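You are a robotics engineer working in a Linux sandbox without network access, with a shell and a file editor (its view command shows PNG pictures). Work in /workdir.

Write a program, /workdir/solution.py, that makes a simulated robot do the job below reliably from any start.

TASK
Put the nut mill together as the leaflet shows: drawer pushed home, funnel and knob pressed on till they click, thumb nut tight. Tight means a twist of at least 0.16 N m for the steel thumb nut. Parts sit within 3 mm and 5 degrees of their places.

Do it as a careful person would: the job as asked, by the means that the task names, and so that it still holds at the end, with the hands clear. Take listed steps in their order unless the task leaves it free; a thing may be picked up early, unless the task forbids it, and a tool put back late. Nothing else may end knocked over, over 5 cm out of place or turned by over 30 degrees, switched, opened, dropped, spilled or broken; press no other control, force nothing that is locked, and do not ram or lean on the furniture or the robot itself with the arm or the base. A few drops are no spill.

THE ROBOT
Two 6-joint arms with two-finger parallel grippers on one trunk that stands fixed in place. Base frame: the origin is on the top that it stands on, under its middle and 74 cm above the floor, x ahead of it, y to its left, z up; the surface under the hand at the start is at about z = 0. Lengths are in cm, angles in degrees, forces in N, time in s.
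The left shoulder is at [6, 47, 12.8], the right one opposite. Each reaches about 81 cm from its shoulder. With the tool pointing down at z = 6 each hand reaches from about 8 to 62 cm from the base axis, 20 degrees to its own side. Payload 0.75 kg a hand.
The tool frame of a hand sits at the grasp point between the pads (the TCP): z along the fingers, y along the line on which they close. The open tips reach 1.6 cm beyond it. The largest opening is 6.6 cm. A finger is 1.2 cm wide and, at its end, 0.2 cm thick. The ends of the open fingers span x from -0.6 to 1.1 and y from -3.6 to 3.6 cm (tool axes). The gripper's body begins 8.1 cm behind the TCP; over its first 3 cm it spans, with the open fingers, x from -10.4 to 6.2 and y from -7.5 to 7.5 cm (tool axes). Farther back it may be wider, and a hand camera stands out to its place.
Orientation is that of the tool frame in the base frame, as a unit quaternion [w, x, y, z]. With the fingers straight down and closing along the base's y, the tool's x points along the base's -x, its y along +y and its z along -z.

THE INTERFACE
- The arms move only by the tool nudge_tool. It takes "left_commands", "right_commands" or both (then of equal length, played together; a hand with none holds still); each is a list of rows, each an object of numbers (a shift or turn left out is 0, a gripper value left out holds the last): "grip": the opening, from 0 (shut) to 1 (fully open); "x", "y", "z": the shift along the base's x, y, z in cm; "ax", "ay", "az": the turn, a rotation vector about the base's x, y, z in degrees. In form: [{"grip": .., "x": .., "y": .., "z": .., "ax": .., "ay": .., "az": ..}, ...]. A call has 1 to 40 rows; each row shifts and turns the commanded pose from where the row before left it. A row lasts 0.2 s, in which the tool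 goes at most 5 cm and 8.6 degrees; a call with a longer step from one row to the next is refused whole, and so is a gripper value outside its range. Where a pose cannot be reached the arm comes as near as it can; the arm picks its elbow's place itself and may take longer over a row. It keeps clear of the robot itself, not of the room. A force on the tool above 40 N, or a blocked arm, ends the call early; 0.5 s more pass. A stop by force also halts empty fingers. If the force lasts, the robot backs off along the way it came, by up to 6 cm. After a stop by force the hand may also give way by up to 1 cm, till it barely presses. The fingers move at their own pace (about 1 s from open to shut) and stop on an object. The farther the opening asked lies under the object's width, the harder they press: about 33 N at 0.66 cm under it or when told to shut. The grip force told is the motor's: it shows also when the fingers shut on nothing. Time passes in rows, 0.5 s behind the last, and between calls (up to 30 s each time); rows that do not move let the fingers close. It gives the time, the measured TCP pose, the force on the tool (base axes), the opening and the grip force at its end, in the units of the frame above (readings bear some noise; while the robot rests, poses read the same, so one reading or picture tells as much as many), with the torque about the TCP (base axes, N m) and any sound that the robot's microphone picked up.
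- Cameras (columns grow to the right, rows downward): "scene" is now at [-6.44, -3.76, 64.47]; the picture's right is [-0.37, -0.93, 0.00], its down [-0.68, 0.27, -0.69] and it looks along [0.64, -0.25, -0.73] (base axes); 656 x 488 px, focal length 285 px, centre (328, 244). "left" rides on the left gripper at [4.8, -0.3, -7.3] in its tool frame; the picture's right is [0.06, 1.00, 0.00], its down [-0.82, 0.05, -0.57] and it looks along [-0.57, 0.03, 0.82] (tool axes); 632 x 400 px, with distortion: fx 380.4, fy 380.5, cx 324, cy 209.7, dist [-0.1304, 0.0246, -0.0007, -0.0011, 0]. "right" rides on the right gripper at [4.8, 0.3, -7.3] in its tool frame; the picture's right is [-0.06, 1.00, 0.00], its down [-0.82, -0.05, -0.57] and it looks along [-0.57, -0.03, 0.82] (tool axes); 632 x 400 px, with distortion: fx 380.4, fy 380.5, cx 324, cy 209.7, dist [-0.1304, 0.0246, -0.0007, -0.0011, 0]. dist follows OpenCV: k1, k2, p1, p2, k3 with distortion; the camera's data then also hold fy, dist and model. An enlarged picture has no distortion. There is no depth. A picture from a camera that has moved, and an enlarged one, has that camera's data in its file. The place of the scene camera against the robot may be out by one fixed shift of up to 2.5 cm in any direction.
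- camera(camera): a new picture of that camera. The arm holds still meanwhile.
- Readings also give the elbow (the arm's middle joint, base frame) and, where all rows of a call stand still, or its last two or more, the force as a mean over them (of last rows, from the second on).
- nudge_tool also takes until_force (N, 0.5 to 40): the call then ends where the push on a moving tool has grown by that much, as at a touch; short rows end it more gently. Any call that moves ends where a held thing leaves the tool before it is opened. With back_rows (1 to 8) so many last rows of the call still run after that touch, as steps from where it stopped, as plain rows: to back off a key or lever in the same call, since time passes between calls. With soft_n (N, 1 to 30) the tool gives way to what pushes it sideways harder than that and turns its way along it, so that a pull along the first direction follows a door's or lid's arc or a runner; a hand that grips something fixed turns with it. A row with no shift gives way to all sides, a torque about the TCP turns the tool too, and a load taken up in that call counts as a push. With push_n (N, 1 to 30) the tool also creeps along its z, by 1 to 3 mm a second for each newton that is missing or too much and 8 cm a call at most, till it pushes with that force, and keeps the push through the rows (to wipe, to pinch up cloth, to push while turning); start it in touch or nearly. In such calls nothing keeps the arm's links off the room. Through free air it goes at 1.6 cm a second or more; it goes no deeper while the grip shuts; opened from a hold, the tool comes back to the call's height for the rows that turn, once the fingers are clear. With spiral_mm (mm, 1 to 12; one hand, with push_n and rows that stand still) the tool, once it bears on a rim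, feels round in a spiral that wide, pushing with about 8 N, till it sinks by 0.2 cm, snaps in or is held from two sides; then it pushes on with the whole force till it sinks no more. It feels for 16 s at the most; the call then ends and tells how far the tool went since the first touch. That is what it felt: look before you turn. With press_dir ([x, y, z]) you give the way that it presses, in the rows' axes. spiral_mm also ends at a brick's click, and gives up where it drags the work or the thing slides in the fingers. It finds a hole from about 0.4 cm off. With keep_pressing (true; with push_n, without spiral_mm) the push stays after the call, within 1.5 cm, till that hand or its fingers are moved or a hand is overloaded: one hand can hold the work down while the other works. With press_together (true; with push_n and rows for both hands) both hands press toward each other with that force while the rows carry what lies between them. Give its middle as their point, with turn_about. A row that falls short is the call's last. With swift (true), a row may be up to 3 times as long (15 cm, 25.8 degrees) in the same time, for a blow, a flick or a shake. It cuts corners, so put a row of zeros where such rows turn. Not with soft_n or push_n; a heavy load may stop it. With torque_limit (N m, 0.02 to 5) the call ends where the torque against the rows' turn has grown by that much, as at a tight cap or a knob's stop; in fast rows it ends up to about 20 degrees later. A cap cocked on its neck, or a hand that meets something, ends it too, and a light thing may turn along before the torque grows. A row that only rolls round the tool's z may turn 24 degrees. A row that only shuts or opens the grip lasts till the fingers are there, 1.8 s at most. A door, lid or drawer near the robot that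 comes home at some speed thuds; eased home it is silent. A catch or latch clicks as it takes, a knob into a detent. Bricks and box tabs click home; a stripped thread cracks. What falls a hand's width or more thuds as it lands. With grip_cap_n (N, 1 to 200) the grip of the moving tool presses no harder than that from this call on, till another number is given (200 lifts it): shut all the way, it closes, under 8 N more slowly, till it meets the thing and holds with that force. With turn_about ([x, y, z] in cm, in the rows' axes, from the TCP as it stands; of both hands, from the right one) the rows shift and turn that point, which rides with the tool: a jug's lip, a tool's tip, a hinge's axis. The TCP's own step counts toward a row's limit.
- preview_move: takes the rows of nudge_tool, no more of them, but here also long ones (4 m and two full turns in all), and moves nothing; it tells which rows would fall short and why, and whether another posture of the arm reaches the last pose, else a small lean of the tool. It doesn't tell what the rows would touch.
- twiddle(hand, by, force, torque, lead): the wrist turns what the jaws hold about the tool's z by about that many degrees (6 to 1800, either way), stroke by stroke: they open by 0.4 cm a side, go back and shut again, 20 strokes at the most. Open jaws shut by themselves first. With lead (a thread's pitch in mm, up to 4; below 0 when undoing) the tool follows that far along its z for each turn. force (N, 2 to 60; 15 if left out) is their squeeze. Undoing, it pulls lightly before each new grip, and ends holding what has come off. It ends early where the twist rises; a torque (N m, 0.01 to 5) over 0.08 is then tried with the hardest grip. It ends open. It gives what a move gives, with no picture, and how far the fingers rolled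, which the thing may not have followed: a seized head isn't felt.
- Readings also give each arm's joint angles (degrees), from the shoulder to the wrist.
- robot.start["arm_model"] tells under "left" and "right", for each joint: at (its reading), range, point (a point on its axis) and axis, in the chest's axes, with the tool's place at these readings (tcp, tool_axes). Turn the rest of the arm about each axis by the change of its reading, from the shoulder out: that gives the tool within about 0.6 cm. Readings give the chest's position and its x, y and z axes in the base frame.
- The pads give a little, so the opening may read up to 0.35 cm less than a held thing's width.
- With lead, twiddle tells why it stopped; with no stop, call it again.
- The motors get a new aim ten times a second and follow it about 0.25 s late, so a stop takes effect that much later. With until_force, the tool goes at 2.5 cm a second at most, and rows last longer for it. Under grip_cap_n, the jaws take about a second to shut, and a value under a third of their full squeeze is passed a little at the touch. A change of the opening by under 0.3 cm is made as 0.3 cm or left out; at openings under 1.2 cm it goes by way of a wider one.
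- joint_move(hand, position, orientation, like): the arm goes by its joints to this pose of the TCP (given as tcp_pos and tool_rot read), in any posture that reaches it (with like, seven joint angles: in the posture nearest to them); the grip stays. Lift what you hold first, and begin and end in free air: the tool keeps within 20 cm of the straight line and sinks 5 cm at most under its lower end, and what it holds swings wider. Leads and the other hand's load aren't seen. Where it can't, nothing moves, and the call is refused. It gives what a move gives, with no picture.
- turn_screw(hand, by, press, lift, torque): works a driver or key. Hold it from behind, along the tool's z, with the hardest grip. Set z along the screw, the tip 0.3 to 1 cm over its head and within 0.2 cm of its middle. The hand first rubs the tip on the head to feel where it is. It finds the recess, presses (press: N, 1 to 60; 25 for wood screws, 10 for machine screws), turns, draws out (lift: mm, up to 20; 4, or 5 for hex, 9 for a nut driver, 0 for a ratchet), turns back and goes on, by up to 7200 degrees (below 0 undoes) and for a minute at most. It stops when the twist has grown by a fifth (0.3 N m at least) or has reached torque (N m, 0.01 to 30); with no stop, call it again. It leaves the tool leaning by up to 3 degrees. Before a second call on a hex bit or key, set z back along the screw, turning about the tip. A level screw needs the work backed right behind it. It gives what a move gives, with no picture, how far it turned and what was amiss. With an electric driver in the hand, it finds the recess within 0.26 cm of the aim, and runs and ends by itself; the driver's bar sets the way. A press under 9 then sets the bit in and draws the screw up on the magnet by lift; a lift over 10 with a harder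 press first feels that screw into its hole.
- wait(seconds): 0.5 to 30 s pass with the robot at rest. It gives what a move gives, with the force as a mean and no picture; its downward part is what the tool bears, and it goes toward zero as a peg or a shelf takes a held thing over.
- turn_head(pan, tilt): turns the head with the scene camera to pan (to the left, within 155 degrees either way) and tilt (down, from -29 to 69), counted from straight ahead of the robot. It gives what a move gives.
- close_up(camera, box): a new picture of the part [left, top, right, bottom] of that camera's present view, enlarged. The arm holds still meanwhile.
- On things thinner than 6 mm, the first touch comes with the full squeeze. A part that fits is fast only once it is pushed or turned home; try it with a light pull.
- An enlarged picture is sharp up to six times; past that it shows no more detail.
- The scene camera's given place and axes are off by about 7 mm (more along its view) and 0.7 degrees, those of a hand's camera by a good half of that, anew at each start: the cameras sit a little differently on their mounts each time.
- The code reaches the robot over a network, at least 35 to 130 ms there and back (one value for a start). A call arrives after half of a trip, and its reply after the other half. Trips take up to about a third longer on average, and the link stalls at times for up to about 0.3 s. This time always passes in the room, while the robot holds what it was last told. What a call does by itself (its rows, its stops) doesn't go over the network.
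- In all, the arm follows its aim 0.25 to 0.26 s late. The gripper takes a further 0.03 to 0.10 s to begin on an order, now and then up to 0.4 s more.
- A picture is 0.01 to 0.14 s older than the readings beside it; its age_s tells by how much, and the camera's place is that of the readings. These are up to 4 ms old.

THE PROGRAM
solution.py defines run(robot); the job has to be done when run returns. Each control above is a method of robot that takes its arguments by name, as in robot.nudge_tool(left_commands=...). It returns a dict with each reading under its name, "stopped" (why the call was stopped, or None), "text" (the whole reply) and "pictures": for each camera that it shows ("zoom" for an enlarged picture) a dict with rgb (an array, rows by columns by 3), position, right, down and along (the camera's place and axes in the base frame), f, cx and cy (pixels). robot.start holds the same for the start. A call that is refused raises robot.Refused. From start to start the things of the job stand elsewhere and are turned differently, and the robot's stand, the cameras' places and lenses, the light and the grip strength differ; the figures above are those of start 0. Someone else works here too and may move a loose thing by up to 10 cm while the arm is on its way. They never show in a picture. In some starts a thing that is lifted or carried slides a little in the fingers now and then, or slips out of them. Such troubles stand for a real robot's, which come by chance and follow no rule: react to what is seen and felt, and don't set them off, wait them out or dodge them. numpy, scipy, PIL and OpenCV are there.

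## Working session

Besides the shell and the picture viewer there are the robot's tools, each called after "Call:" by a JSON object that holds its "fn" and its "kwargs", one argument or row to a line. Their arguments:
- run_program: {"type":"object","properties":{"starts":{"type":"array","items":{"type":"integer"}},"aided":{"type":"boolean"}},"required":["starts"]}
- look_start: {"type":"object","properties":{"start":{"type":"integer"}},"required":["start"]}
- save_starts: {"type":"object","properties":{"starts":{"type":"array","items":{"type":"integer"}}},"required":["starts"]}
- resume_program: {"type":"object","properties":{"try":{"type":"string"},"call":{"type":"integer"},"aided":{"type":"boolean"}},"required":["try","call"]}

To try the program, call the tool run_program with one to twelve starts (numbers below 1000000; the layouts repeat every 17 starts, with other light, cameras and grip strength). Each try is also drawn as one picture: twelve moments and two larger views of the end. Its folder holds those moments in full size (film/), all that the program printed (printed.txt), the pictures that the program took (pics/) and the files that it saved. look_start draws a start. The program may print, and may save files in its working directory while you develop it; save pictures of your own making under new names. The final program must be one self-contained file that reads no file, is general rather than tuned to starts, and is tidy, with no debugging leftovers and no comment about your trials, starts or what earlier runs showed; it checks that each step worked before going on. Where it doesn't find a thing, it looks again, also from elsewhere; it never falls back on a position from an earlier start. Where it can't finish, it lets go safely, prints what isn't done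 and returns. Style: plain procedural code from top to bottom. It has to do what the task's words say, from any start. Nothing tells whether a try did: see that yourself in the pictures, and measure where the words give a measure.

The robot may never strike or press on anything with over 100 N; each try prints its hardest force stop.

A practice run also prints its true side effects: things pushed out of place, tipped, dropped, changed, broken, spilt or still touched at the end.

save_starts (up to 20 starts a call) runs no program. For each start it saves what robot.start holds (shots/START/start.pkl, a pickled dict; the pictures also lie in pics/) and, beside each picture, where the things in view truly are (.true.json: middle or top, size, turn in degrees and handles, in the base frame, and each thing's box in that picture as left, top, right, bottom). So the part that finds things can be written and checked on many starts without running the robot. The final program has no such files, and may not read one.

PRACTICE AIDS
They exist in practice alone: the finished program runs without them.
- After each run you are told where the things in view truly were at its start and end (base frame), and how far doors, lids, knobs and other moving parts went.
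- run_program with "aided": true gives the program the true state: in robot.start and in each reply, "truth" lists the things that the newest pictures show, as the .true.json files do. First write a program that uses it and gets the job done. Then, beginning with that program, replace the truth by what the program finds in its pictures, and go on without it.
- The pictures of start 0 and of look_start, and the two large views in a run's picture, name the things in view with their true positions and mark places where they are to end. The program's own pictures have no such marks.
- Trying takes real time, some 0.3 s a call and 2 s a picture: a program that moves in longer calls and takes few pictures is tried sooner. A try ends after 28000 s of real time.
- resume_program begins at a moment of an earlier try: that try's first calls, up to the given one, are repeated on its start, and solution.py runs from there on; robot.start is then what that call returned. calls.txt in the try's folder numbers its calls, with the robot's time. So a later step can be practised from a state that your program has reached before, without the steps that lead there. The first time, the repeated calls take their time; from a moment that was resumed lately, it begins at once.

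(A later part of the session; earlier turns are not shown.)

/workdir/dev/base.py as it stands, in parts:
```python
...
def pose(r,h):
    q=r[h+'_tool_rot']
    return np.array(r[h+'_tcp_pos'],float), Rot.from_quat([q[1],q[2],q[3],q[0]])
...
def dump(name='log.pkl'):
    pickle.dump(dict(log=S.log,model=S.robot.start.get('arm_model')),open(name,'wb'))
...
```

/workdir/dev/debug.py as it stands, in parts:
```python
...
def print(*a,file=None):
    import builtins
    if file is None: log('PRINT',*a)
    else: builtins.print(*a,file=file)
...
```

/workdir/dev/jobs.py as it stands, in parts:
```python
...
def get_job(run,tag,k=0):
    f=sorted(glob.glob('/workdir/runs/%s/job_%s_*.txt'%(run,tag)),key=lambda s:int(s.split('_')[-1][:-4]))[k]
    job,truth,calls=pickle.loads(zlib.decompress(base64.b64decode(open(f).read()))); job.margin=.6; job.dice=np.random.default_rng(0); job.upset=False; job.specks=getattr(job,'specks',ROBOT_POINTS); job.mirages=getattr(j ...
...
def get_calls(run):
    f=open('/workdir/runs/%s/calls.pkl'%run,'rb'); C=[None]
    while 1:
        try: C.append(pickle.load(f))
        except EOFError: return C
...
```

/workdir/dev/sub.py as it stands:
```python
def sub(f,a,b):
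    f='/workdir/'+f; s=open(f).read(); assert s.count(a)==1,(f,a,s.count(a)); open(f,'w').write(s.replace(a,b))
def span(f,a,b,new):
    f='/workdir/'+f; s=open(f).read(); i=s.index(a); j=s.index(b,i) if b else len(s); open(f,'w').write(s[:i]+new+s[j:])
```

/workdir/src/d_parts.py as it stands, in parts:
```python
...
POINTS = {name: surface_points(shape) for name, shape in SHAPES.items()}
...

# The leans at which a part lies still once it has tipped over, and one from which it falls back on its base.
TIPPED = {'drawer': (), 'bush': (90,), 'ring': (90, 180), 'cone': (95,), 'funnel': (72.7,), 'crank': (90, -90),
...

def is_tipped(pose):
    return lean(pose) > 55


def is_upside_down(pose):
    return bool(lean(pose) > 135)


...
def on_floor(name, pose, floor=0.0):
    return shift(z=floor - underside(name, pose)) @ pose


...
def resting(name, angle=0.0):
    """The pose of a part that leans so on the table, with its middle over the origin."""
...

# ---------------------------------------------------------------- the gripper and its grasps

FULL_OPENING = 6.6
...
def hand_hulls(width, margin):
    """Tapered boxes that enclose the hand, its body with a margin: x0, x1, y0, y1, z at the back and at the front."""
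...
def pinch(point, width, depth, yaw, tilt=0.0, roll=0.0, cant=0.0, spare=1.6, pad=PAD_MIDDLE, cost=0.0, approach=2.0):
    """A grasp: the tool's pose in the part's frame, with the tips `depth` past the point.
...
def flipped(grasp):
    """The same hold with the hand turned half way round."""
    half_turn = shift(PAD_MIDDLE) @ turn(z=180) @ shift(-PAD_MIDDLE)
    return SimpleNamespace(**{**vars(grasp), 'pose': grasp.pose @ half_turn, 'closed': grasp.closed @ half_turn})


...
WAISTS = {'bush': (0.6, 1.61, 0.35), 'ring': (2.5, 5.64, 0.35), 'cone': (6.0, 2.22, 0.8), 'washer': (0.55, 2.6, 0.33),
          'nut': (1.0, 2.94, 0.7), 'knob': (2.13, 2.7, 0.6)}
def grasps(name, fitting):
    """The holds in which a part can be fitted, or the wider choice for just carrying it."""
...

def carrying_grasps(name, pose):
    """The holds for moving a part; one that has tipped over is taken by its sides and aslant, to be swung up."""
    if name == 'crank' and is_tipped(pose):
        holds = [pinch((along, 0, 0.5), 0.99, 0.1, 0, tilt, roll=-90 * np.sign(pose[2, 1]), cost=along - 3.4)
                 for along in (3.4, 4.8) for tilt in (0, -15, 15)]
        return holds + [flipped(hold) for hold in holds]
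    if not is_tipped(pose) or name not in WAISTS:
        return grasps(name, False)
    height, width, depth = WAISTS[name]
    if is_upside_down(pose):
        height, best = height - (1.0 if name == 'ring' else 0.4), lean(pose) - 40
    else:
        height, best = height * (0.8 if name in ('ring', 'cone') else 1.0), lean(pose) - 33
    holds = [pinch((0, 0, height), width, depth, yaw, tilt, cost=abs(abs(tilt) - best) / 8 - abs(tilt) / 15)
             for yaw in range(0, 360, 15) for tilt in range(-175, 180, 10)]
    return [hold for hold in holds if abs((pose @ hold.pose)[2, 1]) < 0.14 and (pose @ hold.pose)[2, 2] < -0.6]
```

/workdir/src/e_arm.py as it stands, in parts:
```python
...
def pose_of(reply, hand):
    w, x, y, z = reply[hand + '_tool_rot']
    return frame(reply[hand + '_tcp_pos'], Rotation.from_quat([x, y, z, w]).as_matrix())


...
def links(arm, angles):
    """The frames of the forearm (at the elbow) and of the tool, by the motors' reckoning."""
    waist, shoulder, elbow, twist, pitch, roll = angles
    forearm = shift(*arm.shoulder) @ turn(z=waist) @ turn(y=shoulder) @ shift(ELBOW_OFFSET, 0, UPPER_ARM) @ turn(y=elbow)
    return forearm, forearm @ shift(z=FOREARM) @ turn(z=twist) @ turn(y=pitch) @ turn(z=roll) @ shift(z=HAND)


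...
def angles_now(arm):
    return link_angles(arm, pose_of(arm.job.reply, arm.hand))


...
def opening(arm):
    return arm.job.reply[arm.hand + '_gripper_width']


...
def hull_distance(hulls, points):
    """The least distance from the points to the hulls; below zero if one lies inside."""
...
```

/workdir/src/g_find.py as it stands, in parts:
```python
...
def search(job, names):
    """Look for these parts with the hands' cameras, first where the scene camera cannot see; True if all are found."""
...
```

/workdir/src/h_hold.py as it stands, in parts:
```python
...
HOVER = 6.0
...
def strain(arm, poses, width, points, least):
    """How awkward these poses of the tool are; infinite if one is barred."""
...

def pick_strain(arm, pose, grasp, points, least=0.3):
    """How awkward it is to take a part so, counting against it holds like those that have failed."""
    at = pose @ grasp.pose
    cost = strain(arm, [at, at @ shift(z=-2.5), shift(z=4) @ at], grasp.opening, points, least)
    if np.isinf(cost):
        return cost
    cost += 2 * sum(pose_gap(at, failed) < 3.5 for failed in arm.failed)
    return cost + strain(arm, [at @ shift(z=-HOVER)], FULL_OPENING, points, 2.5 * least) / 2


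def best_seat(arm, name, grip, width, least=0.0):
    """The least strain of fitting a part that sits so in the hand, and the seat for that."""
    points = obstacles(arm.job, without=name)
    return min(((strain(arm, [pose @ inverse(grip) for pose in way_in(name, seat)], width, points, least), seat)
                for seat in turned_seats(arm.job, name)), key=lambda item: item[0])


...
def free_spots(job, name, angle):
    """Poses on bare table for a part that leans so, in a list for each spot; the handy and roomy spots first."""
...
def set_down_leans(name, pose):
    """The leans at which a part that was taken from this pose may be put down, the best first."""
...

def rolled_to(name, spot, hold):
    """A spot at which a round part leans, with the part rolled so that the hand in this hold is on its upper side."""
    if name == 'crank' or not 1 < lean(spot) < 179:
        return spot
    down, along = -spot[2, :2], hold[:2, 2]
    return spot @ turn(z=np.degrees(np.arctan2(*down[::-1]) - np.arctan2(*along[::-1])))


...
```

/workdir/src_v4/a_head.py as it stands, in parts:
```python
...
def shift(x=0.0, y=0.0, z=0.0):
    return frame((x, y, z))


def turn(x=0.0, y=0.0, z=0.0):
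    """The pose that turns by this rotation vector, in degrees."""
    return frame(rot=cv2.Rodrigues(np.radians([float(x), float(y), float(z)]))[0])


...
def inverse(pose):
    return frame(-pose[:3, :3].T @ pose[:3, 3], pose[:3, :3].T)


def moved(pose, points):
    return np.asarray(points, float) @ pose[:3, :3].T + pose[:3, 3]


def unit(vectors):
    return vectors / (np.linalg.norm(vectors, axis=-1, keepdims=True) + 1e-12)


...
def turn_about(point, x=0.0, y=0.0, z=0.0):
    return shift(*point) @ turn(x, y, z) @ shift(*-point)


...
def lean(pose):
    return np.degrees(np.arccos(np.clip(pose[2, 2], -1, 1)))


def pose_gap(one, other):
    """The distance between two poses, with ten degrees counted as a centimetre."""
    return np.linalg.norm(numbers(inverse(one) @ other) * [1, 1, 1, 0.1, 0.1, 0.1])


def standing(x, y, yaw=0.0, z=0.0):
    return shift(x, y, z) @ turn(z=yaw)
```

```bash
cd /workdir; python3 - <<'E'
import cv2,glob,numpy as np
ims=[]
for s in (73,75,76,79,81):
    f=sorted(glob.glob(f'runs/046_start{s}/film/*'))[-1]
    im=cv2.imread(f); ims.append(im)
print([i.shape for i in ims])
h,w=ims[0].shape[:2]
W=np.zeros((2*h,3*w,3),np.uint8)
for k,i in enumerate(ims): W[k//3*h:k//3*h+h,k%3*w:k%3*w+w]=i
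cv2.imwrite('pics/a.png',W)
E
cat dev/e15.py 2>/dev/null | head -70; cat dev/mk.sh
```

```text
[(400, 640, 3), (400, 640, 3), (400, 640, 3), (400, 640, 3), (400, 640, 3)]

import random
EXP=SimpleNamespace(rnd=None,armed=None,done=set(),last=None)
def _co(r,arm,name,grasp):
    if EXP.rnd is None: EXP.rnd=random.Random(int(arm.job.mill[0,3]*1e4))
    EXP.armed=None
    if name not in EXP.done and name not in arm.job.fitted and 'crank' not in arm.job.fitted[:0]:
        EXP.done.add(name)
        if EXP.rnd.random()<0.55 and short_of_seat(arm.job,name,arm.taken_from) is None:
            EXP.armed=(0,EXP.rnd.randint(2,5)) if EXP.rnd.random()<0.4 else (1,EXP.rnd.randint(2,12))
wrap_fn('close_on',_co)
_call15=call
def call(job,control,**k):
    for arm in (job.left,job.right):
        key=arm.hand+'_commands'
        if control=='nudge_tool' and key in k and arm.held and EXP.armed and len(k[key])>2:
            skip,row=EXP.armed
            if skip: EXP.armed=(0,row); break
            EXP.armed=None; row=min(row,len(k[key])-1); rows=[dict(r) for r in k[key][:row+2]]
            rows[row-1]['grip']=min(1.0,(opening(arm)+2.0)/6.6)
            name=arm.held; _call15(job,control,**{key:rows}); _call15(job,'wait',seconds=1.5)
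            arm.held=None; arm.lead=np.zeros(6); EXP.last=name
            log('PRINT EXP dropped',name,'row',row,'tool',f2(tool(arm)[:3,3]))
            raise Trouble('dropped on purpose')
    return _call15(job,control,**k)
def _ts(r,job,name):
    if EXP.last:
        n=EXP.last; EXP.last=None; t=DBG.truth.get(n,{}); p=job.place.get(n)
        fix=job.mill@inverse(truth_pose(DBG.truth['mill']))
        log('PRINT EXP lies',n,'true',np.round(moved(fix,t['centre']),1),'tilt',t['tilt'],'| est',None if p is None else (np.round(moved(p,(POINTS[n].min(0)+POINTS[n].max(0))/2),1),round(lean(p))))
wrap_fn('take_stock',_ts)
#!/bin/bash
cd /workdir; cat src/*.py > solution.py; for f in "$@"; do cat dev/$f.py >> solution.py; done; python3 -m py_compile solution.py && wc -l solution.py
```

View /workdir/pics/a.png

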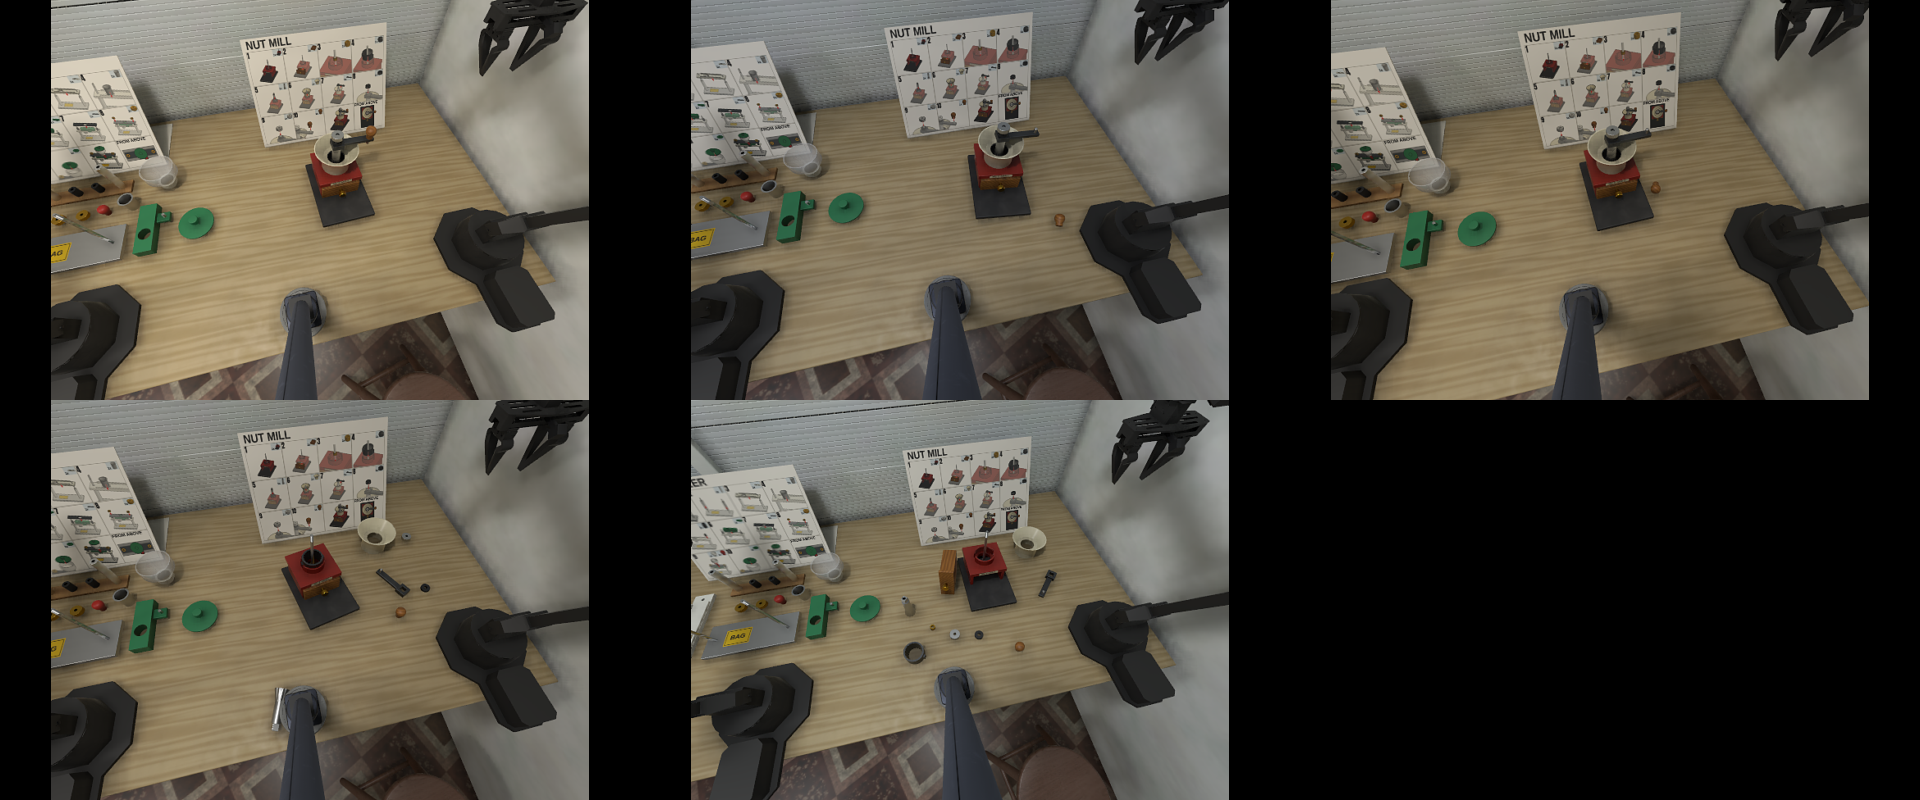

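```bash
cd /workdir; cat dev/jobs.py dev/load.py dev/res.sh; grep -l "would meet the robot" runs/0[34]*/log.txt | head -20; grep -h "would meet" runs/0[34]*/log.txt | sed 's/.*(row [0-9]*: //; s/; short.*//' | sort | uniq -c
```

```text
exec(open('/workdir/dev/views.py').read())
import base64
def get_job(run,tag,k=0):
    f=sorted(glob.glob('/workdir/runs/%s/job_%s_*.txt'%(run,tag)),key=lambda s:int(s.split('_')[-1][:-4]))[k]
    job,truth,calls=pickle.loads(zlib.decompress(base64.b64decode(open(f).read()))); job.margin=.6; job.dice=np.random.default_rng(0); job.upset=False; job.specks=getattr(job,'specks',ROBOT_POINTS); job.mirages=getattr(job,'mirages',defaultdict(list)); return job
def why(arm,pose,width,job):
    a=angles_for(arm,pose); h=hand_hulls(width,job.margin)
    if overreach(arm,a): return 'range %s el %.0f'%(np.round(a),links(arm,a)[0][1,3])
    out={}
    for n,p in [('mill',moved(job.mill,MILL_POINTS)),('clutter',job.clutter)]+[(n,moved(p,POINTS[n])) for n,p in job.place.items()]:
        c=clearance(arm,a,h,p,low=True)
        if c<1: out[n]=round(float(c),2)
    return out if len(out)<9 else 'wall/table'
def get_calls(run):
    f=open('/workdir/runs/%s/calls.pkl'%run,'rb'); C=[None]
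    while 1:
        try: C.append(pickle.load(f))
        except EOFError: return C
def trace(job,run,a,b,hand='right'):
    arm=getattr(job,hand)
    for i,(c,k,r) in list(enumerate(get_calls(run)[1:],1))[a-1:b]:
        if c=='nudge_tool' and hand+'_commands' in k:
            job.reply=r; rows=k[hand+'_commands']; d=np.array([sum(x.get(n,0) for x in rows) for n in 'xyz'])
            print(i,len(rows),d,moved(tool(arm),(0,0,TIP)),np.array(r[hand+'_wrist_force']).round(),opening(arm),why(arm,tool(arm),opening(arm),job))
import glob,pickle,time,sys,json
for f in sorted(glob.glob('/workdir/src/*.py')): exec(compile(open(f).read(),f,'exec'))
exec(open('/workdir/dev/vis.py').read().split('\n',2)[2])
#!/bin/bash
# usage: res.sh RUN/job_tag_N ...  -> appends the saved jobs to solution.py
echo "RESUME='$(for a in "$@"; do cat /workdir/runs/$a.txt; echo -n ' '; done)'" >> /workdir/solution.py
runs/032_start4/log.txt
runs/041_start63/log.txt
runs/041_start66/log.txt
runs/041_start67/log.txt
runs/046_start75/log.txt
     39 the arm would meet the robot's body
```

```bash
cd /workdir; export OMP_NUM_THREADS=1 OPENBLAS_NUM_THREADS=1; cat > dev/t33.py <<'E'
exec(open('/workdir/dev/jobs.py').read())
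import os,re
for run in ('041_start63','041_start66','041_start67','046_start75'):
    C=get_calls(run); f=sorted(glob.glob('/workdir/runs/%s/job_*'%run))[0]
    job=get_job(run,os.path.basename(f).split('_')[1])
    for i,x in enumerate(C):
        if x and 'would meet' in x[2].get('text',''):
            job.reply={**job.reply,**x[2]}
            hand='right' if 'right_commands' in x[1] else 'left'; arm=getattr(job,hand)
            a=angles_now(arm); fo,p=links(arm,a)
            h=hand_hulls(opening(arm),0)
            d=[round(float(hull_distance(h[k:k+1],moved(inverse(p),ROBOT_POINTS))),1) for k in range(len(h))]
            print(run,i,hand,a.round(),p[:3,3].round(1),d,round(hull_distance(FOREARM_HULL,moved(inverse(fo),ROBOT_POINTS)),1),re.search(r'short by[^)]*',x[2]['text']).group(0))
E
python3 dev/t33.py | cut -c1-200
```

```text
041_start63 648 right [ 45. -17. 149.   7.  61.  25.] [ 15.1 -34.9   4. ] [4.5, 11.0, 3.0, 6.9, 5.0, 2.0, 7.5, 3.7] 11.8 short by 0.6 cm and 0.0 degrees
041_start63 649 right [ 45. -17. 149.   7.  61.  25.] [ 15.1 -34.9   3.9] [4.4, 11.0, 3.0, 6.9, 5.0, 2.0, 7.5, 3.7] 11.8 short by 0.4 cm and 0.0 degrees
041_start63 650 right [ 45. -17. 149.   7.  61.  25.] [ 15.1 -34.9   3.9] [4.4, 11.0, 3.0, 6.9, 4.9, 2.0, 7.5, 3.7] 11.8 short by 0.5 cm and 0.0 degrees
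041_start63 651 right [ 45. -17. 149.   7.  61.  25.] [ 15.  -34.9   3.9] [4.4, 11.0, 3.0, 6.9, 4.9, 2.0, 7.5, 3.7] 11.8 short by 0.4 cm and 0.0 degrees
041_start63 652 right [ 45. -17. 149.   7.  61.  25.] [ 15.  -34.9   3.9] [4.4, 11.0, 3.0, 6.9, 4.9, 2.0, 7.5, 3.7] 11.8 short by 0.4 cm and 0.0 degrees
041_start66 1419 right [104.  17. 122. -64.  49. 121.] [10.1 -7.3  2.9] [2.0, 8.2, 4.0, 6.1, 2.9, 8.2, 2.0, 8.0] 8.9 short by 0.3 cm and 1.0 degrees
041_start66 1421 right [104.  17. 122. -63.  49. 121.] [10.1 -7.3  3. ] [1.9, 8.2, 4.0, 6.0, 2.9, 8.1, 2.0, 8.0] 8.9 short by 0.8 cm and 1.0 degrees
041_start66 1422 right [104.  17. 122. -63.  49. 121.] [10.1 -7.2  3. ] [1.9, 8.1, 4.0, 6.0, 2.9, 8.1, 2.0, 8.0] 8.8 short by 0.4 cm and 0.0 degreesTraceback (most recent call last):
  File "/workdir/dev/t33.py", line 4, in <module>
    C=get_calls(run); f=sorted(glob.glob('/workdir/runs/%s/job_*'%run))[0]
                        ~~~~~~~~~~~~~~~~~~~~~~~~~~~~~~~~~~~~~~~~~~~~~~~^^^
IndexError: list index out of range
```

```bash
cd /workdir; export OMP_NUM_THREADS=1 OPENBLAS_NUM_THREADS=1; sed -i "s/for run in .*/for run in ('046_start75',):/" dev/t33.py; python3 dev/t33.py | cut -c1-160 | awk 'NR%3==1'; python3 - <<'E'
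import pickle
s=pickle.load(open('/workdir/shots/0/start.pkl','rb')) if __import__('os').path.exists('/workdir/shots/0/start.pkl') else None
print([k for k in s]); print(s['arm_model'].keys())
E
```

```text
046_start75 863 right [ 28.  -6. 148.  28.  62.  36.] [ 15.1 -32.9   2.6] [3.2, 8.8, 7.5, 8.2, 8.1, 3.4, 9.5, 3.5] 11.8 short by 0.4 cm and 1.0 degrees
046_start75 866 right [ 28.  -6. 148.  28.  62.  36.] [ 15.1 -32.9   2.6] [3.2, 8.8, 7.5, 8.2, 8.0, 3.3, 9.5, 3.5] 11.8 short by 0.3 cm and 1.0 degrees
046_start75 887 right [  28.   -7.  149.   28.   63. -143.] [ 14.6 -32.8   2.9] [3.0, 8.1, 7.1, 8.0, 3.2, 7.9, 3.4, 9.3] 11.5 short by 0.4 cm and 1.0 degrees
046_start75 948 right [ 28.  -6. 148.  28.  62.  36.] [ 15.2 -32.8   2.7] [3.3, 8.9, 7.6, 8.2, 8.1, 3.5, 9.6, 3.6] 11.8 short by 0.3 cm and 0.0 degrees
046_start75 968 right [  29.   -8.  149.   29.   62. -142.] [ 14.7 -32.6   3. ] [3.1, 8.1, 7.1, 8.0, 3.4, 8.1, 3.5, 9.5] 11.5 short by 0.4 cm and 0.0 degrees
046_start75 971 right [  29.   -8.  149.   29.   62. -142.] [ 14.6 -32.6   2.9] [3.1, 8.1, 7.1, 8.0, 3.3, 8.1, 3.4, 9.4] 11.5 short by 0.4 cm and 0.0 degrees
046_start75 991 right [ 28.  -6. 148.  28.  62.  36.] [ 15.2 -32.9   2.7] [3.1, 8.8, 7.5, 8.1, 8.1, 3.4, 9.5, 3.6] 11.7 short by 0.4 cm and 0.0 degrees
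046_start75 1011 right [  28.   -7.  148.   28.   62. -143.] [ 14.8 -32.7   2.9] [3.2, 8.2, 7.2, 8.1, 3.4, 8.1, 3.5, 9.5] 11.6 short by 0.4 cm and 0.0 degrees
046_start75 1014 right [  28.   -7.  149.   28.   62. -143.] [ 14.7 -32.7   2.9] [3.1, 8.1, 7.1, 8.1, 3.3, 8.0, 3.4, 9.4] 11.6 short by 0.3 cm and 0.0 degrees
046_start75 1034 right [ 27.  -6. 148.  28.  62.  36.] [ 15.3 -32.9   2.8] [3.2, 8.8, 7.5, 8.1, 8.1, 3.4, 9.5, 3.6] 11.7 short by 0.3 cm and 0.0 degrees
['stopped', 'text', 'time', 'left_tcp_pos', 'left_tool_rot', 'left_wrist_force', 'left_moment', 'left_gripper_width', 'left_grip_force', 'left_joint angles', 'left_elbow', 'right_tcp_pos', 'right_tool_rot', 'right_wrist_force', 'right_moment', 'right_gripper_width', 'right_grip_force', 'right_joint angles', 'right_elbow', 'chest position', 'chest axes', 'head pan, tilt', 'pictures', 'arm_model']
dict_keys(['left', 'right'])
```

```bash
cd /workdir; export OMP_NUM_THREADS=1 OPENBLAS_NUM_THREADS=1; cat > dev/t33.py <<'E'
exec(open('/workdir/dev/jobs.py').read())
import os,re
rows=[]
for d in sorted(glob.glob('/workdir/runs/0[34]*_start*')):
    run=os.path.basename(d)
    if not os.path.exists(d+'/calls.pkl'): continue
    for i,x in enumerate(get_calls(run)):
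        if not x or x[0]!='nudge_tool': continue
        hand='right' if 'right_commands' in x[1] else 'left'
        p=pose_of(x[2],hand); bad='would meet' in x[2].get('text','')
        rows.append((run,i,hand,p,x[2][hand+'_gripper_width'],bad))
pickle.dump(rows,open('/workdir/dev/poses.pkl','wb')); print(len(rows))
E
python3 dev/t33.py; cat > dev/t34.py <<'E'
exec(open('/workdir/dev/load.py').read())
rows=pickle.load(open('/workdir/dev/poses.pkl','rb'))
P=np.array([r[3] for r in rows]); bad=np.array([r[5] for r in rows])
for nm,c in (('base',(6,-47)),('trunk',(0,0))):
    near=np.linalg.norm(P[:,:2,3]-c,axis=1)<21
    near&=P[:,2,3]<9
    print(nm,near.sum(),(near&bad).sum())
    seen=set()
    for k in np.nonzero(near)[0]:
        p=P[k]; h=hand_hulls(rows[k][4],0)
        d=[round(float(hull_distance(h[j:j+1],moved(inverse(p),ROBOT_POINTS))),1) for j in range(len(h))]
        key=(rows[k][0],rows[k][1]//25,bad[k])
        if (min(d)<3.6 or bad[k]) and key not in seen and p[2,3]<5:
            seen.add(key)
            r=[np.linalg.norm(moved(p,(0,0,-z))[:2]-c).round(1) for z in (0,6,12,18)]
            print(rows[k][0][:3],rows[k][0][9:],rows[k][1],rows[k][2][0],'BAD' if bad[k] else '   ',p[2,3].round(1),*r,'|',*d[:4],'|',min(d[4:6]),min(d[6:]))
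E
python3 dev/t34.py | cut -c1-120 | head -80
```

```text
50060
base 1061 33
030 10 434 r     3.7 16.1 16.1 16.2 16.3 | 5.9 11.7 1.6 6.5 | 4.1 5.5
030 16 463 r     4.1 15.8 17.3 18.8 20.4 | 7.7 13.1 3.5 9.3 | 3.5 6.2
031 18 430 r     2.6 18.2 18.2 18.2 18.3 | 3.5 11.5 5.4 6.8 | 4.5 4.4
031 18 475 r     3.5 15.9 17.4 19.0 20.5 | 7.9 13.1 3.5 9.4 | 3.7 6.2
031 19 431 r     4.1 18.4 18.1 17.9 17.7 | 3.1 7.9 9.6 7.5 | 5.3 4.6
031 20 445 r     3.8 15.3 16.9 18.6 20.2 | 7.5 12.8 3.2 9.1 | 3.0 6.0
031 20 450 r     2.0 14.7 16.3 17.9 19.5 | 6.3 11.2 2.0 7.9 | 2.5 4.2
032 4 509 r     4.2 17.0 17.5 18.5 20.0 | 3.3 8.4 7.9 8.1 | 4.8 5.1
032 4 533 r     3.0 17.1 17.7 19.1 20.9 | 3.3 8.8 7.4 8.2 | 3.7 3.8
033 25 504 r     1.8 16.0 17.6 19.2 20.8 | 7.7 12.3 3.3 9.2 | 3.9 5.1
033 27 416 r     3.6 16.3 16.4 16.5 16.6 | 6.1 12.0 1.8 6.8 | 4.4 5.6
033 29 635 r     4.0 15.7 17.1 18.5 19.8 | 7.9 13.3 3.5 9.3 | 3.9 6.7
033 33 447 r     3.6 15.6 17.2 18.8 20.4 | 7.5 12.8 3.3 9.1 | 3.2 6.0
033 33 450 r     2.0 15.2 16.8 18.4 20.0 | 6.5 11.5 2.4 8.2 | 2.8 4.4
033 35 136 r     2.6 18.4 18.3 18.2 18.1 | 7.7 13.6 3.5 8.1 | 6.5 6.2
033 35 422 r     4.2 17.7 17.8 17.8 17.8 | 3.3 5.9 10.0 7.0 | 4.8 4.7
033 35 425 r     2.0 17.8 17.8 17.8 17.8 | 2.7 5.3 9.0 6.3 | 4.1 3.9
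033 35 462 r     3.3 15.9 17.4 18.9 20.5 | 7.8 13.0 3.5 9.4 | 3.7 6.0
033 35 509 r     4.2 17.9 17.8 17.8 17.8 | 7.7 13.7 3.4 8.3 | 6.3 7.0
033 36 438 r     4.2 18.3 18.1 18.0 17.8 | 3.2 7.9 9.6 7.5 | 5.3 4.6
033 37 531 r     3.8 15.1 16.7 18.3 20.0 | 7.3 12.6 3.0 9.0 | 2.8 5.8
039 42 481 r     2.1 16.1 17.7 19.3 20.9 | 7.8 12.5 3.4 9.4 | 4.0 5.4
039 44 504 r     3.4 16.2 16.3 16.4 16.5 | 5.8 11.8 1.5 6.5 | 4.2 5.2
039 44 526 r     3.4 16.4 16.5 16.7 16.8 | 6.1 12.0 1.8 6.8 | 4.4 5.4
039 46 603 r     3.4 15.8 17.2 18.6 20.1 | 7.8 13.0 3.5 9.3 | 3.8 6.2
040 50 397 r     3.8 15.6 17.2 18.9 20.5 | 7.6 13.0 3.4 9.2 | 3.2 6.0
040 50 400 r     2.1 15.3 16.9 18.5 20.2 | 6.7 11.6 2.5 8.3 | 2.8 4.5
040 53 402 r     4.2 18.2 18.0 17.8 17.6 | 3.0 7.8 9.5 7.4 | 5.1 4.5
040 54 473 r     3.9 13.6 15.2 16.8 18.5 | 5.9 11.2 1.6 7.5 | 1.5 4.2
040 54 475 r     2.2 13.2 14.8 16.5 18.1 | 5.0 10.2 1.1 6.6 | 1.0 3.8
040 59 464 r     2.1 16.2 17.7 19.3 20.8 | 7.8 12.5 3.4 9.4 | 4.1 5.4
041 61 440 r     3.7 16.2 16.3 16.4 16.5 | 6.1 11.9 1.8 6.7 | 4.3 5.6
041 63 626 r     2.7 15.7 17.1 18.5 20.0 | 7.5 12.5 3.1 8.9 | 3.8 5.6
041 63 648 r BAD 4.0 15.1 16.3 17.5 18.7 | 4.5 11.0 3.0 6.9 | 2.0 3.7
041 63 650 r BAD 3.9 15.1 16.3 17.5 18.7 | 4.4 11.0 3.0 6.9 | 2.0 3.7
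041 63 653 r     4.8 15.3 16.5 17.7 19.0 | 4.9 11.4 3.4 7.4 | 2.5 3.9
041 69 669 r     3.2 15.9 17.4 19.0 20.5 | 7.8 12.9 3.5 9.4 | 3.6 5.9
041 70 504 r     4.1 18.2 18.1 18.0 17.8 | 3.1 7.9 9.6 7.5 | 5.2 4.6
041 71 551 r     3.7 15.1 16.7 18.3 20.0 | 7.3 12.6 3.0 8.9 | 2.8 5.8
046 67 529 r     3.8 15.8 17.4 19.0 20.6 | 7.8 13.1 3.5 9.4 | 3.4 6.2
046 67 558 r     2.8 15.6 17.2 18.9 20.5 | 7.4 12.4 3.2 9.1 | 3.3 5.5
046 75 861 r     2.9 17.0 17.8 19.1 20.8 | 3.4 9.2 7.7 8.4 | 3.6 3.9
046 75 863 r BAD 2.6 16.8 17.6 18.9 20.7 | 3.2 8.8 7.5 8.2 | 3.4 3.5
046 75 883 r     3.1 16.7 17.4 18.6 20.3 | 3.1 8.2 7.2 8.1 | 3.3 3.5
046 75 885 r BAD 3.0 16.7 17.3 18.6 20.2 | 3.1 8.1 7.1 8.0 | 3.2 3.4
046 75 903 r     3.3 16.9 17.7 19.0 20.7 | 3.4 9.3 7.6 8.4 | 3.6 4.1
046 75 925 r BAD 2.8 16.8 17.5 18.7 20.3 | 3.1 8.2 7.1 8.1 | 3.3 3.4
046 75 927 r     2.8 16.8 17.4 18.6 20.3 | 3.1 8.1 7.1 8.0 | 3.3 3.4
046 75 950 r BAD 2.7 16.9 17.7 19.0 20.7 | 3.2 8.9 7.5 8.2 | 3.4 3.6
046 75 951 r     3.3 16.8 17.7 19.0 20.8 | 3.4 9.3 7.6 8.5 | 3.6 4.1
046 75 989 r     2.8 16.9 17.6 18.9 20.6 | 3.2 8.9 7.5 8.2 | 3.5 3.7
046 75 990 r BAD 2.7 16.8 17.6 18.9 20.5 | 3.2 8.8 7.5 8.1 | 3.4 3.6
046 75 1010 r     3.2 16.8 17.6 18.8 20.5 | 3.3 8.3 7.5 8.3 | 3.5 3.8
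046 75 1011 r BAD 2.9 16.8 17.5 18.7 20.3 | 3.2 8.2 7.2 8.1 | 3.4 3.5
046 75 1032 r     2.9 16.9 17.7 18.9 20.6 | 3.3 9.0 7.5 8.2 | 3.5 3.7
046 75 1033 r BAD 2.8 16.8 17.6 18.8 20.5 | 3.2 8.9 7.5 8.1 | 3.4 3.6
046 76 638 r     2.1 16.3 17.8 19.4 21.0 | 7.9 12.6 3.5 9.5 | 4.2 5.5
046 78 551 r     3.7 16.3 16.4 16.5 16.6 | 6.1 11.9 1.8 6.7 | 4.3 5.6
046 80 692 r     3.0 15.5 17.0 18.5 19.9 | 7.5 12.5 3.2 8.9 | 3.6 5.8
trunk 7622 5
031 18 137 r     3.2 12.8 12.8 12.9 13.0 | 7.3 2.1 11.6 7.3 | 5.9 6.8
031 23 81 r     4.4 11.4 11.4 11.3 11.3 | 3.2 11.4 6.8 6.7 | 3.7 5.2
031 23 553 r     4.4 11.2 11.1 11.0 10.9 | 2.9 11.0 6.7 6.5 | 2.9 4.2
031 29 101 r     3.7 12.8 12.9 13.0 13.1 | 7.6 1.9 12.0 7.5 | 6.1 7.2
031 31 150 r     3.3 12.5 11.2 9.9 8.8 | 2.2 3.8 9.2 4.2 | 5.4 4.2
032 0 182 r     3.0 11.7 12.1 13.2 15.0 | 2.6 9.1 7.8 6.6 | 4.4 4.7
032 0 207 r     3.0 11.8 12.3 13.5 15.1 | 2.5 9.8 7.7 6.5 | 3.6 4.5
032 4 258 r BAD 4.8 12.3 11.0 11.1 12.7 | 2.5 8.7 4.7 6.5 | 4.7 3.7
032 4 261 r     4.9 13.3 11.3 10.7 11.6 | 2.2 9.1 3.9 6.1 | 5.2 4.1
033 32 98 r     1.6 12.1 12.1 12.2 12.2 | 3.7 8.8 8.1 8.3 | 3.3 3.7
033 32 449 r     3.3 12.1 12.2 12.2 12.3 | 4.6 10.4 9.0 9.0 | 3.5 5.1
033 32 450 r     3.2 12.1 12.2 12.3 12.3 | 4.6 10.5 8.9 9.0 | 3.4 5.0
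033 34 341 r     4.0 9.7 10.3 10.9 11.5 | 7.1 12.5 2.8 7.6 | 2.4 5.4
033 36 545 r     2.5 14.0 13.2 13.6 15.1 | 3.9 10.5 5.3 8.3 | 4.3 3.3
039 32 111 r     1.7 12.0 12.1 12.1 12.1 | 3.7 8.9 8.1 8.3 | 3.3 3.8
039 32 480 r     3.5 12.0 12.1 12.1 12.2 | 4.6 10.4 9.1 9.0 | 3.4 5.2
039 46 664 r     2.3 16.6 15.1 15.1 16.5 | 3.4 10.9 6.3 7.9 | 5.8 4.7
039 46 687 r     3.3 15.4 13.4 12.4 12.5 | 3.5 10.9 4.1 7.0 | 5.8 4.7
039 46 1059 r     3.0 15.3 13.4 12.4 12.6 | 3.5 10.9 4.0 7.0 | 5.6 4.4
```

```bash
cd /workdir; cp -r src src_v5; grep -n "resting(\|TIPPED\|SELF_RIGHTING\|FALLS_ON\|free_spots(\|set_down_leans" src/*.py dev/hooks.py dev/debug.py | cut -c1-170; cat dev/sub.py; cat dev/t32.py; ls runs/046_start{73,75,76,81}/job_* | tr '\n' ' '
```

```text
src/d_parts.py:59:TIPPED = {'drawer': (), 'bush': (90,), 'ring': (90, 180), 'cone': (95,), 'funnel': (72.7,), 'crank': (90, -90),
src/d_parts.py:61:SELF_RIGHTING = {'drawer': 0, 'bush': 25, 'ring': 15, 'cone': 0, 'funnel': 0, 'crank': 50,
src/d_parts.py:63:FALLS_ON_ITS_SIDE = 103
src/d_parts.py:91:def resting(name, angle=0.0):
src/d_parts.py:103:    angle = min(np.abs(TIPPED[name]), key=lambda each: abs(each - lean(pose))) if is_tipped(pose) else 0
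src/g_find.py:127:    poses = [shift(*spot) @ resting(name, angle) for angle in (0, *TIPPED[name] * job.upset)]
src/h_hold.py:84:def free_spots(job, name, angle):
src/h_hold.py:91:    rest, yaws, spots = resting(name, angle), range(0, 360, 30), []
src/h_hold.py:102:def set_down_leans(name, pose):
src/h_hold.py:107:        return [np.sign(pose[2, 1]) * SELF_RIGHTING[name]]
src/h_hold.py:108:    return [SELF_RIGHTING[name], TIPPED[name][0]] + [FALLS_ON_ITS_SIDE, 180] * is_upside_down(pose)
src/h_hold.py:135:    for angle in set_down_leans(name, pose):
src/h_hold.py:136:        spots = free_spots(job, name, angle)[:40]
src/h_hold.py:273:    spots = (poses for angle in set_down_leans(name, arm.taken_from) for poses in free_spots(job, name, angle))
def sub(f,a,b):
    f='/workdir/'+f; s=open(f).read(); assert s.count(a)==1,(f,a,s.count(a)); open(f,'w').write(s.replace(a,b))
def span(f,a,b,new):
    f='/workdir/'+f; s=open(f).read(); i=s.index(a); j=s.index(b,i) if b else len(s); open(f,'w').write(s[:i]+new+s[j:])
exec(open('/workdir/dev/jobs.py').read())
for run,tag,name,angs in (('041_start61','nut','nut',(180,90)),('041_start60','knob','knob',(180,76)),('041_start64','crank','crank',(90,-90)),('041_start64','ring','ring',(180,))):
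  for ang in angs:
    for x,y,yaw in ((26.4,-36.9,127),(15,-6,0),(45,0,40),(22,-30,200)):
        job=get_job(run,tag,0); job.upset=True; job.place[name]=standing(x,y,yaw)@resting(name,ang); t=time.time(); out=[]
        for k in range(4):
            if fitting_grasp(job,name,job.place[name]): out.append('fit'); break
            r=plan_relay(job,name)
            if r is None: out.append('none'); break
            out.append('%s->%.0f@%s'%(r[0].hand,lean(r[2]),r[2][:2,3].round())); job.place[name]=settled(name,r[2])
        print(name,ang,x,y,out,'%.0fs'%(time.time()-t),flush=True)
runs/046_start73/job_bush_230.txt runs/046_start73/job_cone_377.txt runs/046_start73/job_cone_410.txt runs/046_start73/job_crank_568.txt runs/046_start73/job_crank_598.txt runs/046_start73/job_drawer_154.txt runs/046_start73/job_drawer_67.txt runs/046_start73/job_drawer_96.txt runs/046_start73/job_funnel_509.txt runs/046_start73/job_knob_1017.txt runs/046_start73/job_knob_1090.txt runs/046_start73/job_knob_1101.txt runs/046_start73/job_knob_1177.txt runs/046_start73/job_knob_1188.txt runs/046_start73/job_knob_1198.txt runs/046_start73/job_knob_1208.txt runs/046_start73/job_knob_1218.txt runs/046_start73/job_knob_845.txt runs/046_start73/job_knob_868.txt runs/046_start73/job_nut_680.txt runs/046_start73/job_nut_704.txt runs/046_start73/job_ring_272.txt runs/046_start73/job_ring_298.txt runs/046_start73/job_washer_651.txt runs/046_start75/job_bush_172.txt runs/046_start75/job_bush_200.txt runs/046_start75/job_cone_380.txt runs/046_start75/job_cone_418.txt runs/046_start75/job_crank_622.txt runs/046_start75/job_crank_646.txt runs/046_start75/job_drawer_109.txt runs/046_start75/job_drawer_69.txt runs/046_start75/job_funnel_540.txt runs/046_start75/job_funnel_567.txt runs/046_start75/job_knob_1003.txt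 runs/046_start75/job_knob_1025.txt runs/046_start75/job_knob_835.txt runs/046_start75/job_knob_854.txt runs/046_start75/job_knob_876.txt runs/046_start75/job_knob_897.txt runs/046_start75/job_knob_917.txt runs/046_start75/job_knob_940.txt runs/046_start75/job_knob_960.txt runs/046_start75/job_knob_982.txt runs/046_start75/job_nut_732.txt runs/046_start75/job_ring_265.txt runs/046_start75/job_ring_300.txt runs/046_start75/job_washer_674.txt runs/046_start75/job_washer_701.txt runs/046_start76/job_bush_255.txt runs/046_start76/job_cone_357.txt runs/046_start76/job_cone_388.txt runs/046_start76/job_crank_561.txt runs/046_start76/job_drawer_109.txt runs/046_start76/job_drawer_161.txt runs/046_start76/job_drawer_192.txt runs/046_start76/job_drawer_76.txt runs/046_start76/job_funnel_467.txt runs/046_start76/job_funnel_498.txt runs/046_start76/job_knob_1037.txt runs/046_start76/job_knob_1117.txt runs/046_start76/job_knob_754.txt runs/046_start76/job_knob_761.txt runs/046_start76/job_knob_773.txt runs/046_start76/job_knob_847.txt runs/046_start76/job_knob_861.txt runs/046_start76/job_knob_948.txt runs/046_start76/job_knob_955.txt runs/046_start76/job_knob_961.txt runs/046_start76/job_nut_631.txt runs/046_start76/job_nut_658.txt runs/046_start76/job_ring_317.txt runs/046_start76/job_washer_603.txt runs/046_start81/job_drawer_144.txt runs/046_start81/job_drawer_181.txt runs/046_start81/job_drawer_270.txt runs/046_start81/job_drawer_366.txt runs/046_start81/job_drawer_459.txt runs/046_start81/job_drawer_550.txt runs/046_start81/job_drawer_641.txt runs/046_start81/job_drawer_730.txt runs/046_start81/job_drawer_76.txt runs/046_start81/job_drawer_817.txt 
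```

```bash
cd /workdir; python3 - <<'E'
exec(open('dev/sub.py').read())
sub('src/a_head.py','''def standing(x, y, yaw=0.0, z=0.0):
    return shift(x, y, z) @ turn(z=yaw)

''','''def standing(x, y, yaw=0.0, z=0.0):
    return shift(x, y, z) @ turn(z=yaw)


def leaning(roll, pitch=0.0):
    return turn(y=pitch) @ turn(x=roll)
''')
span('src/d_parts.py','# The leans at which a part lies still','def is_tipped','''# The attitudes in which a part lies still once it has tipped over, and a roll from which it falls back on its base.
UPRIGHT, UPSIDE_DOWN = leaning(0), leaning(180)
TIPPED = {'drawer': [leaning(90, 5.2), leaning(-90, 5.2)], 'bush': [leaning(90)],
          'ring': [leaning(90) @ turn(z=45), UPSIDE_DOWN], 'cone': [leaning(95) @ turn(z=45)],
          'funnel': [leaning(72.7)], 'crank': [leaning(90, 4.2), leaning(-90, 4.2), leaning(180, -4.9)],
          'washer': [leaning(90)], 'nut': [leaning(90), UPSIDE_DOWN], 'knob': [leaning(76), UPSIDE_DOWN]}
SELF_RIGHTING = {'drawer': 45, 'bush': 25, 'ring': 15, 'cone': 0, 'funnel': 0, 'crank': 50,
                 'washer': 30, 'nut': 20, 'knob': 6}
FALLS_ON_ITS_SIDE, ON_END = leaning(103), leaning(0, 66)


''')
span('src/d_parts.py','def resting(name','# ---------------------------------------------------------------- the gripper','''def resting(name, attitude):
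    """The pose of a part that leans so on the table, with its middle over the origin."""
    cloud = moved(attitude, POINTS[name])
    return shift(*-(cloud.min(0) + cloud.max(0))[:2] / 2) @ on_floor(name, attitude)


def settled(name, pose):
    """The pose in which a part comes to rest on the table when it is let go like this."""
    on_end = name == 'crank' and abs(pose[2, 0]) > 0.5
    leans = [lean(each) for each in TIPPED[name]] if is_tipped(pose) and not on_end else [0]
    fall = min(leans, key=lambda each: abs(each - lean(pose))) - lean(pose)
    cloud, axis = moved(pose, POINTS[name]), unit(np.cross((0, 0, 1), pose[:3, 2]))
    return on_floor(name, turn_about(cloud[cloud[:, 2].argmin()], *fall * axis) @ pose)


''')
span('src/d_parts.py','def carrying_grasps',None,'''def carrying_grasps(name, pose):
    """The holds for moving a part; one that has tipped over is taken so that it can be swung up."""
    if not is_tipped(pose) or name == 'funnel':
        return grasps(name, False)
    if name in WAISTS:
        return tipped_round_grasps(name, pose)
    if is_upside_down(pose):
        holds = [pinch((0, 0, 0.6), 2.96, 0.25, 0, tilt) for tilt in (135, 140)]
    else:
        up = np.sign(pose[2, 1])
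        edge, width, depth = (0, 0.99, 0.1) if name == 'crank' else (4.2 * up, 4.32, 0.8)
        holds = [pinch((along, edge, width / 2), width, depth, 0, tilt, roll=-90 * up, cost=along - 3.4)
                 for along in (3.4, 4.8) for tilt in (0, -15, 15)]
    return holds + [flipped(hold) for hold in holds]


def tipped_round_grasps(name, pose):
    """The holds by a round part's sides, best aslant; one that lies along something is taken by its ends."""
    (height, width, depth), length = WAISTS[name], POINTS[name][:, 2].max()
    if is_upside_down(pose):
        height, best = height - (1.0 if name == 'ring' else 0.4), lean(pose) - 40
    else:
        height, best = height * (0.8 if name in ('ring', 'cone') else 1.0), lean(pose) - 33
    holds = [pinch((0, 0, height), width, depth, yaw, tilt, cost=abs(abs(tilt) - best) / 8 - abs(tilt) / 15)
             for yaw in range(0, 360, 15) for tilt in range(-175, 180, 10)]
    holds = [hold for hold in holds if abs((pose @ hold.pose)[2, 1]) < 0.14]
    if length < FULL_OPENING:
        ends = [pinch((0, min(0, 1.2 - width / 2), length / 2), length, 0.35, yaw, roll=90, cost=6)
                for yaw in range(0, 360, 15)]
        holds += ends + [flipped(hold) for hold in ends]
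    return [hold for hold in holds if (pose @ hold.pose)[2, 2] < -0.6]
''')
sub('src/g_find.py',"resting(name, angle) for angle in (0, *TIPPED[name] * job.upset)]","resting(name, attitude) for attitude in [UPRIGHT] + TIPPED[name] * job.upset]")
sub('src/h_hold.py',"def free_spots(job, name, angle):","def free_spots(job, name, attitude):")
sub('src/h_hold.py',"resting(name, angle), range","resting(name, attitude), range")
span('src/h_hold.py','def set_down_leans','def rolled_to','''def set_down_attitudes(name, pose):
    """The attitudes in which a part that was taken from this pose may be put down, the best first."""
    if not is_tipped(pose):
        return [UPRIGHT]
    if name in ('drawer', 'crank'):
        return [ON_END if is_upside_down(pose) else leaning(np.sign(pose[2, 1]) * SELF_RIGHTING[name])]
    return [leaning(SELF_RIGHTING[name]), TIPPED[name][0]] + [FALLS_ON_ITS_SIDE, UPSIDE_DOWN] * is_upside_down(pose)


''')
sub('src/h_hold.py',"if name == 'crank' or not 1 < lean(spot) < 179:","if name in ('drawer', 'crank') or not 1 < lean(spot) < 179:")
sub('src/h_hold.py','''    for angle in set_down_leans(name, pose):
        spots = free_spots(job, name, angle)[:40]''','''    for attitude in set_down_attitudes(name, pose):
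        spots = free_spots(job, name, attitude)[:40]''')
sub('src/h_hold.py',"(poses for angle in set_down_leans(name, arm.taken_from) for poses in free_spots(job, name, angle))","(poses for each in set_down_attitudes(name, arm.taken_from) for poses in free_spots(job, name, each))")
span('src/h_hold.py','def pick_strain','def best_seat','''def pick_strain(arm, pose, grasp, points, least=0.3):
    """How awkward it is to take a part so; holds like it that have failed count against it, and two bar it."""
    at = pose @ grasp.pose
    cost = strain(arm, [at, at @ shift(z=-2.5), shift(z=4) @ at], grasp.opening, points, least)
    if np.isfinite(cost):
        failures = sum(pose_gap(at, failed) < 3.5 for failed in arm.failed)
        cost += strain(arm, [at @ shift(z=-HOVER)], FULL_OPENING, points, 2.5 * least) / 2
        cost += 2 * failures if failures < 2 else np.inf
    return cost


''')
E
grep -n "failed" src/*.py | cut -c1-150
```

```text
src/e_arm.py:47:                           taken_from=None, fitting=False, failed=[])
src/h_hold.py:54:    """How awkward it is to take a part so; holds like it that have failed count against it, and two bar it."""
src/h_hold.py:58:        failures = sum(pose_gap(at, failed) < 3.5 for failed in arm.failed)
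src/h_hold.py:210:    arm.failed.append(planned)
src/h_hold.py:215:    goal = arm.failed[-1] = job.place[name] @ grasp.pose
src/h_hold.py:234:    arm.failed.pop()
```

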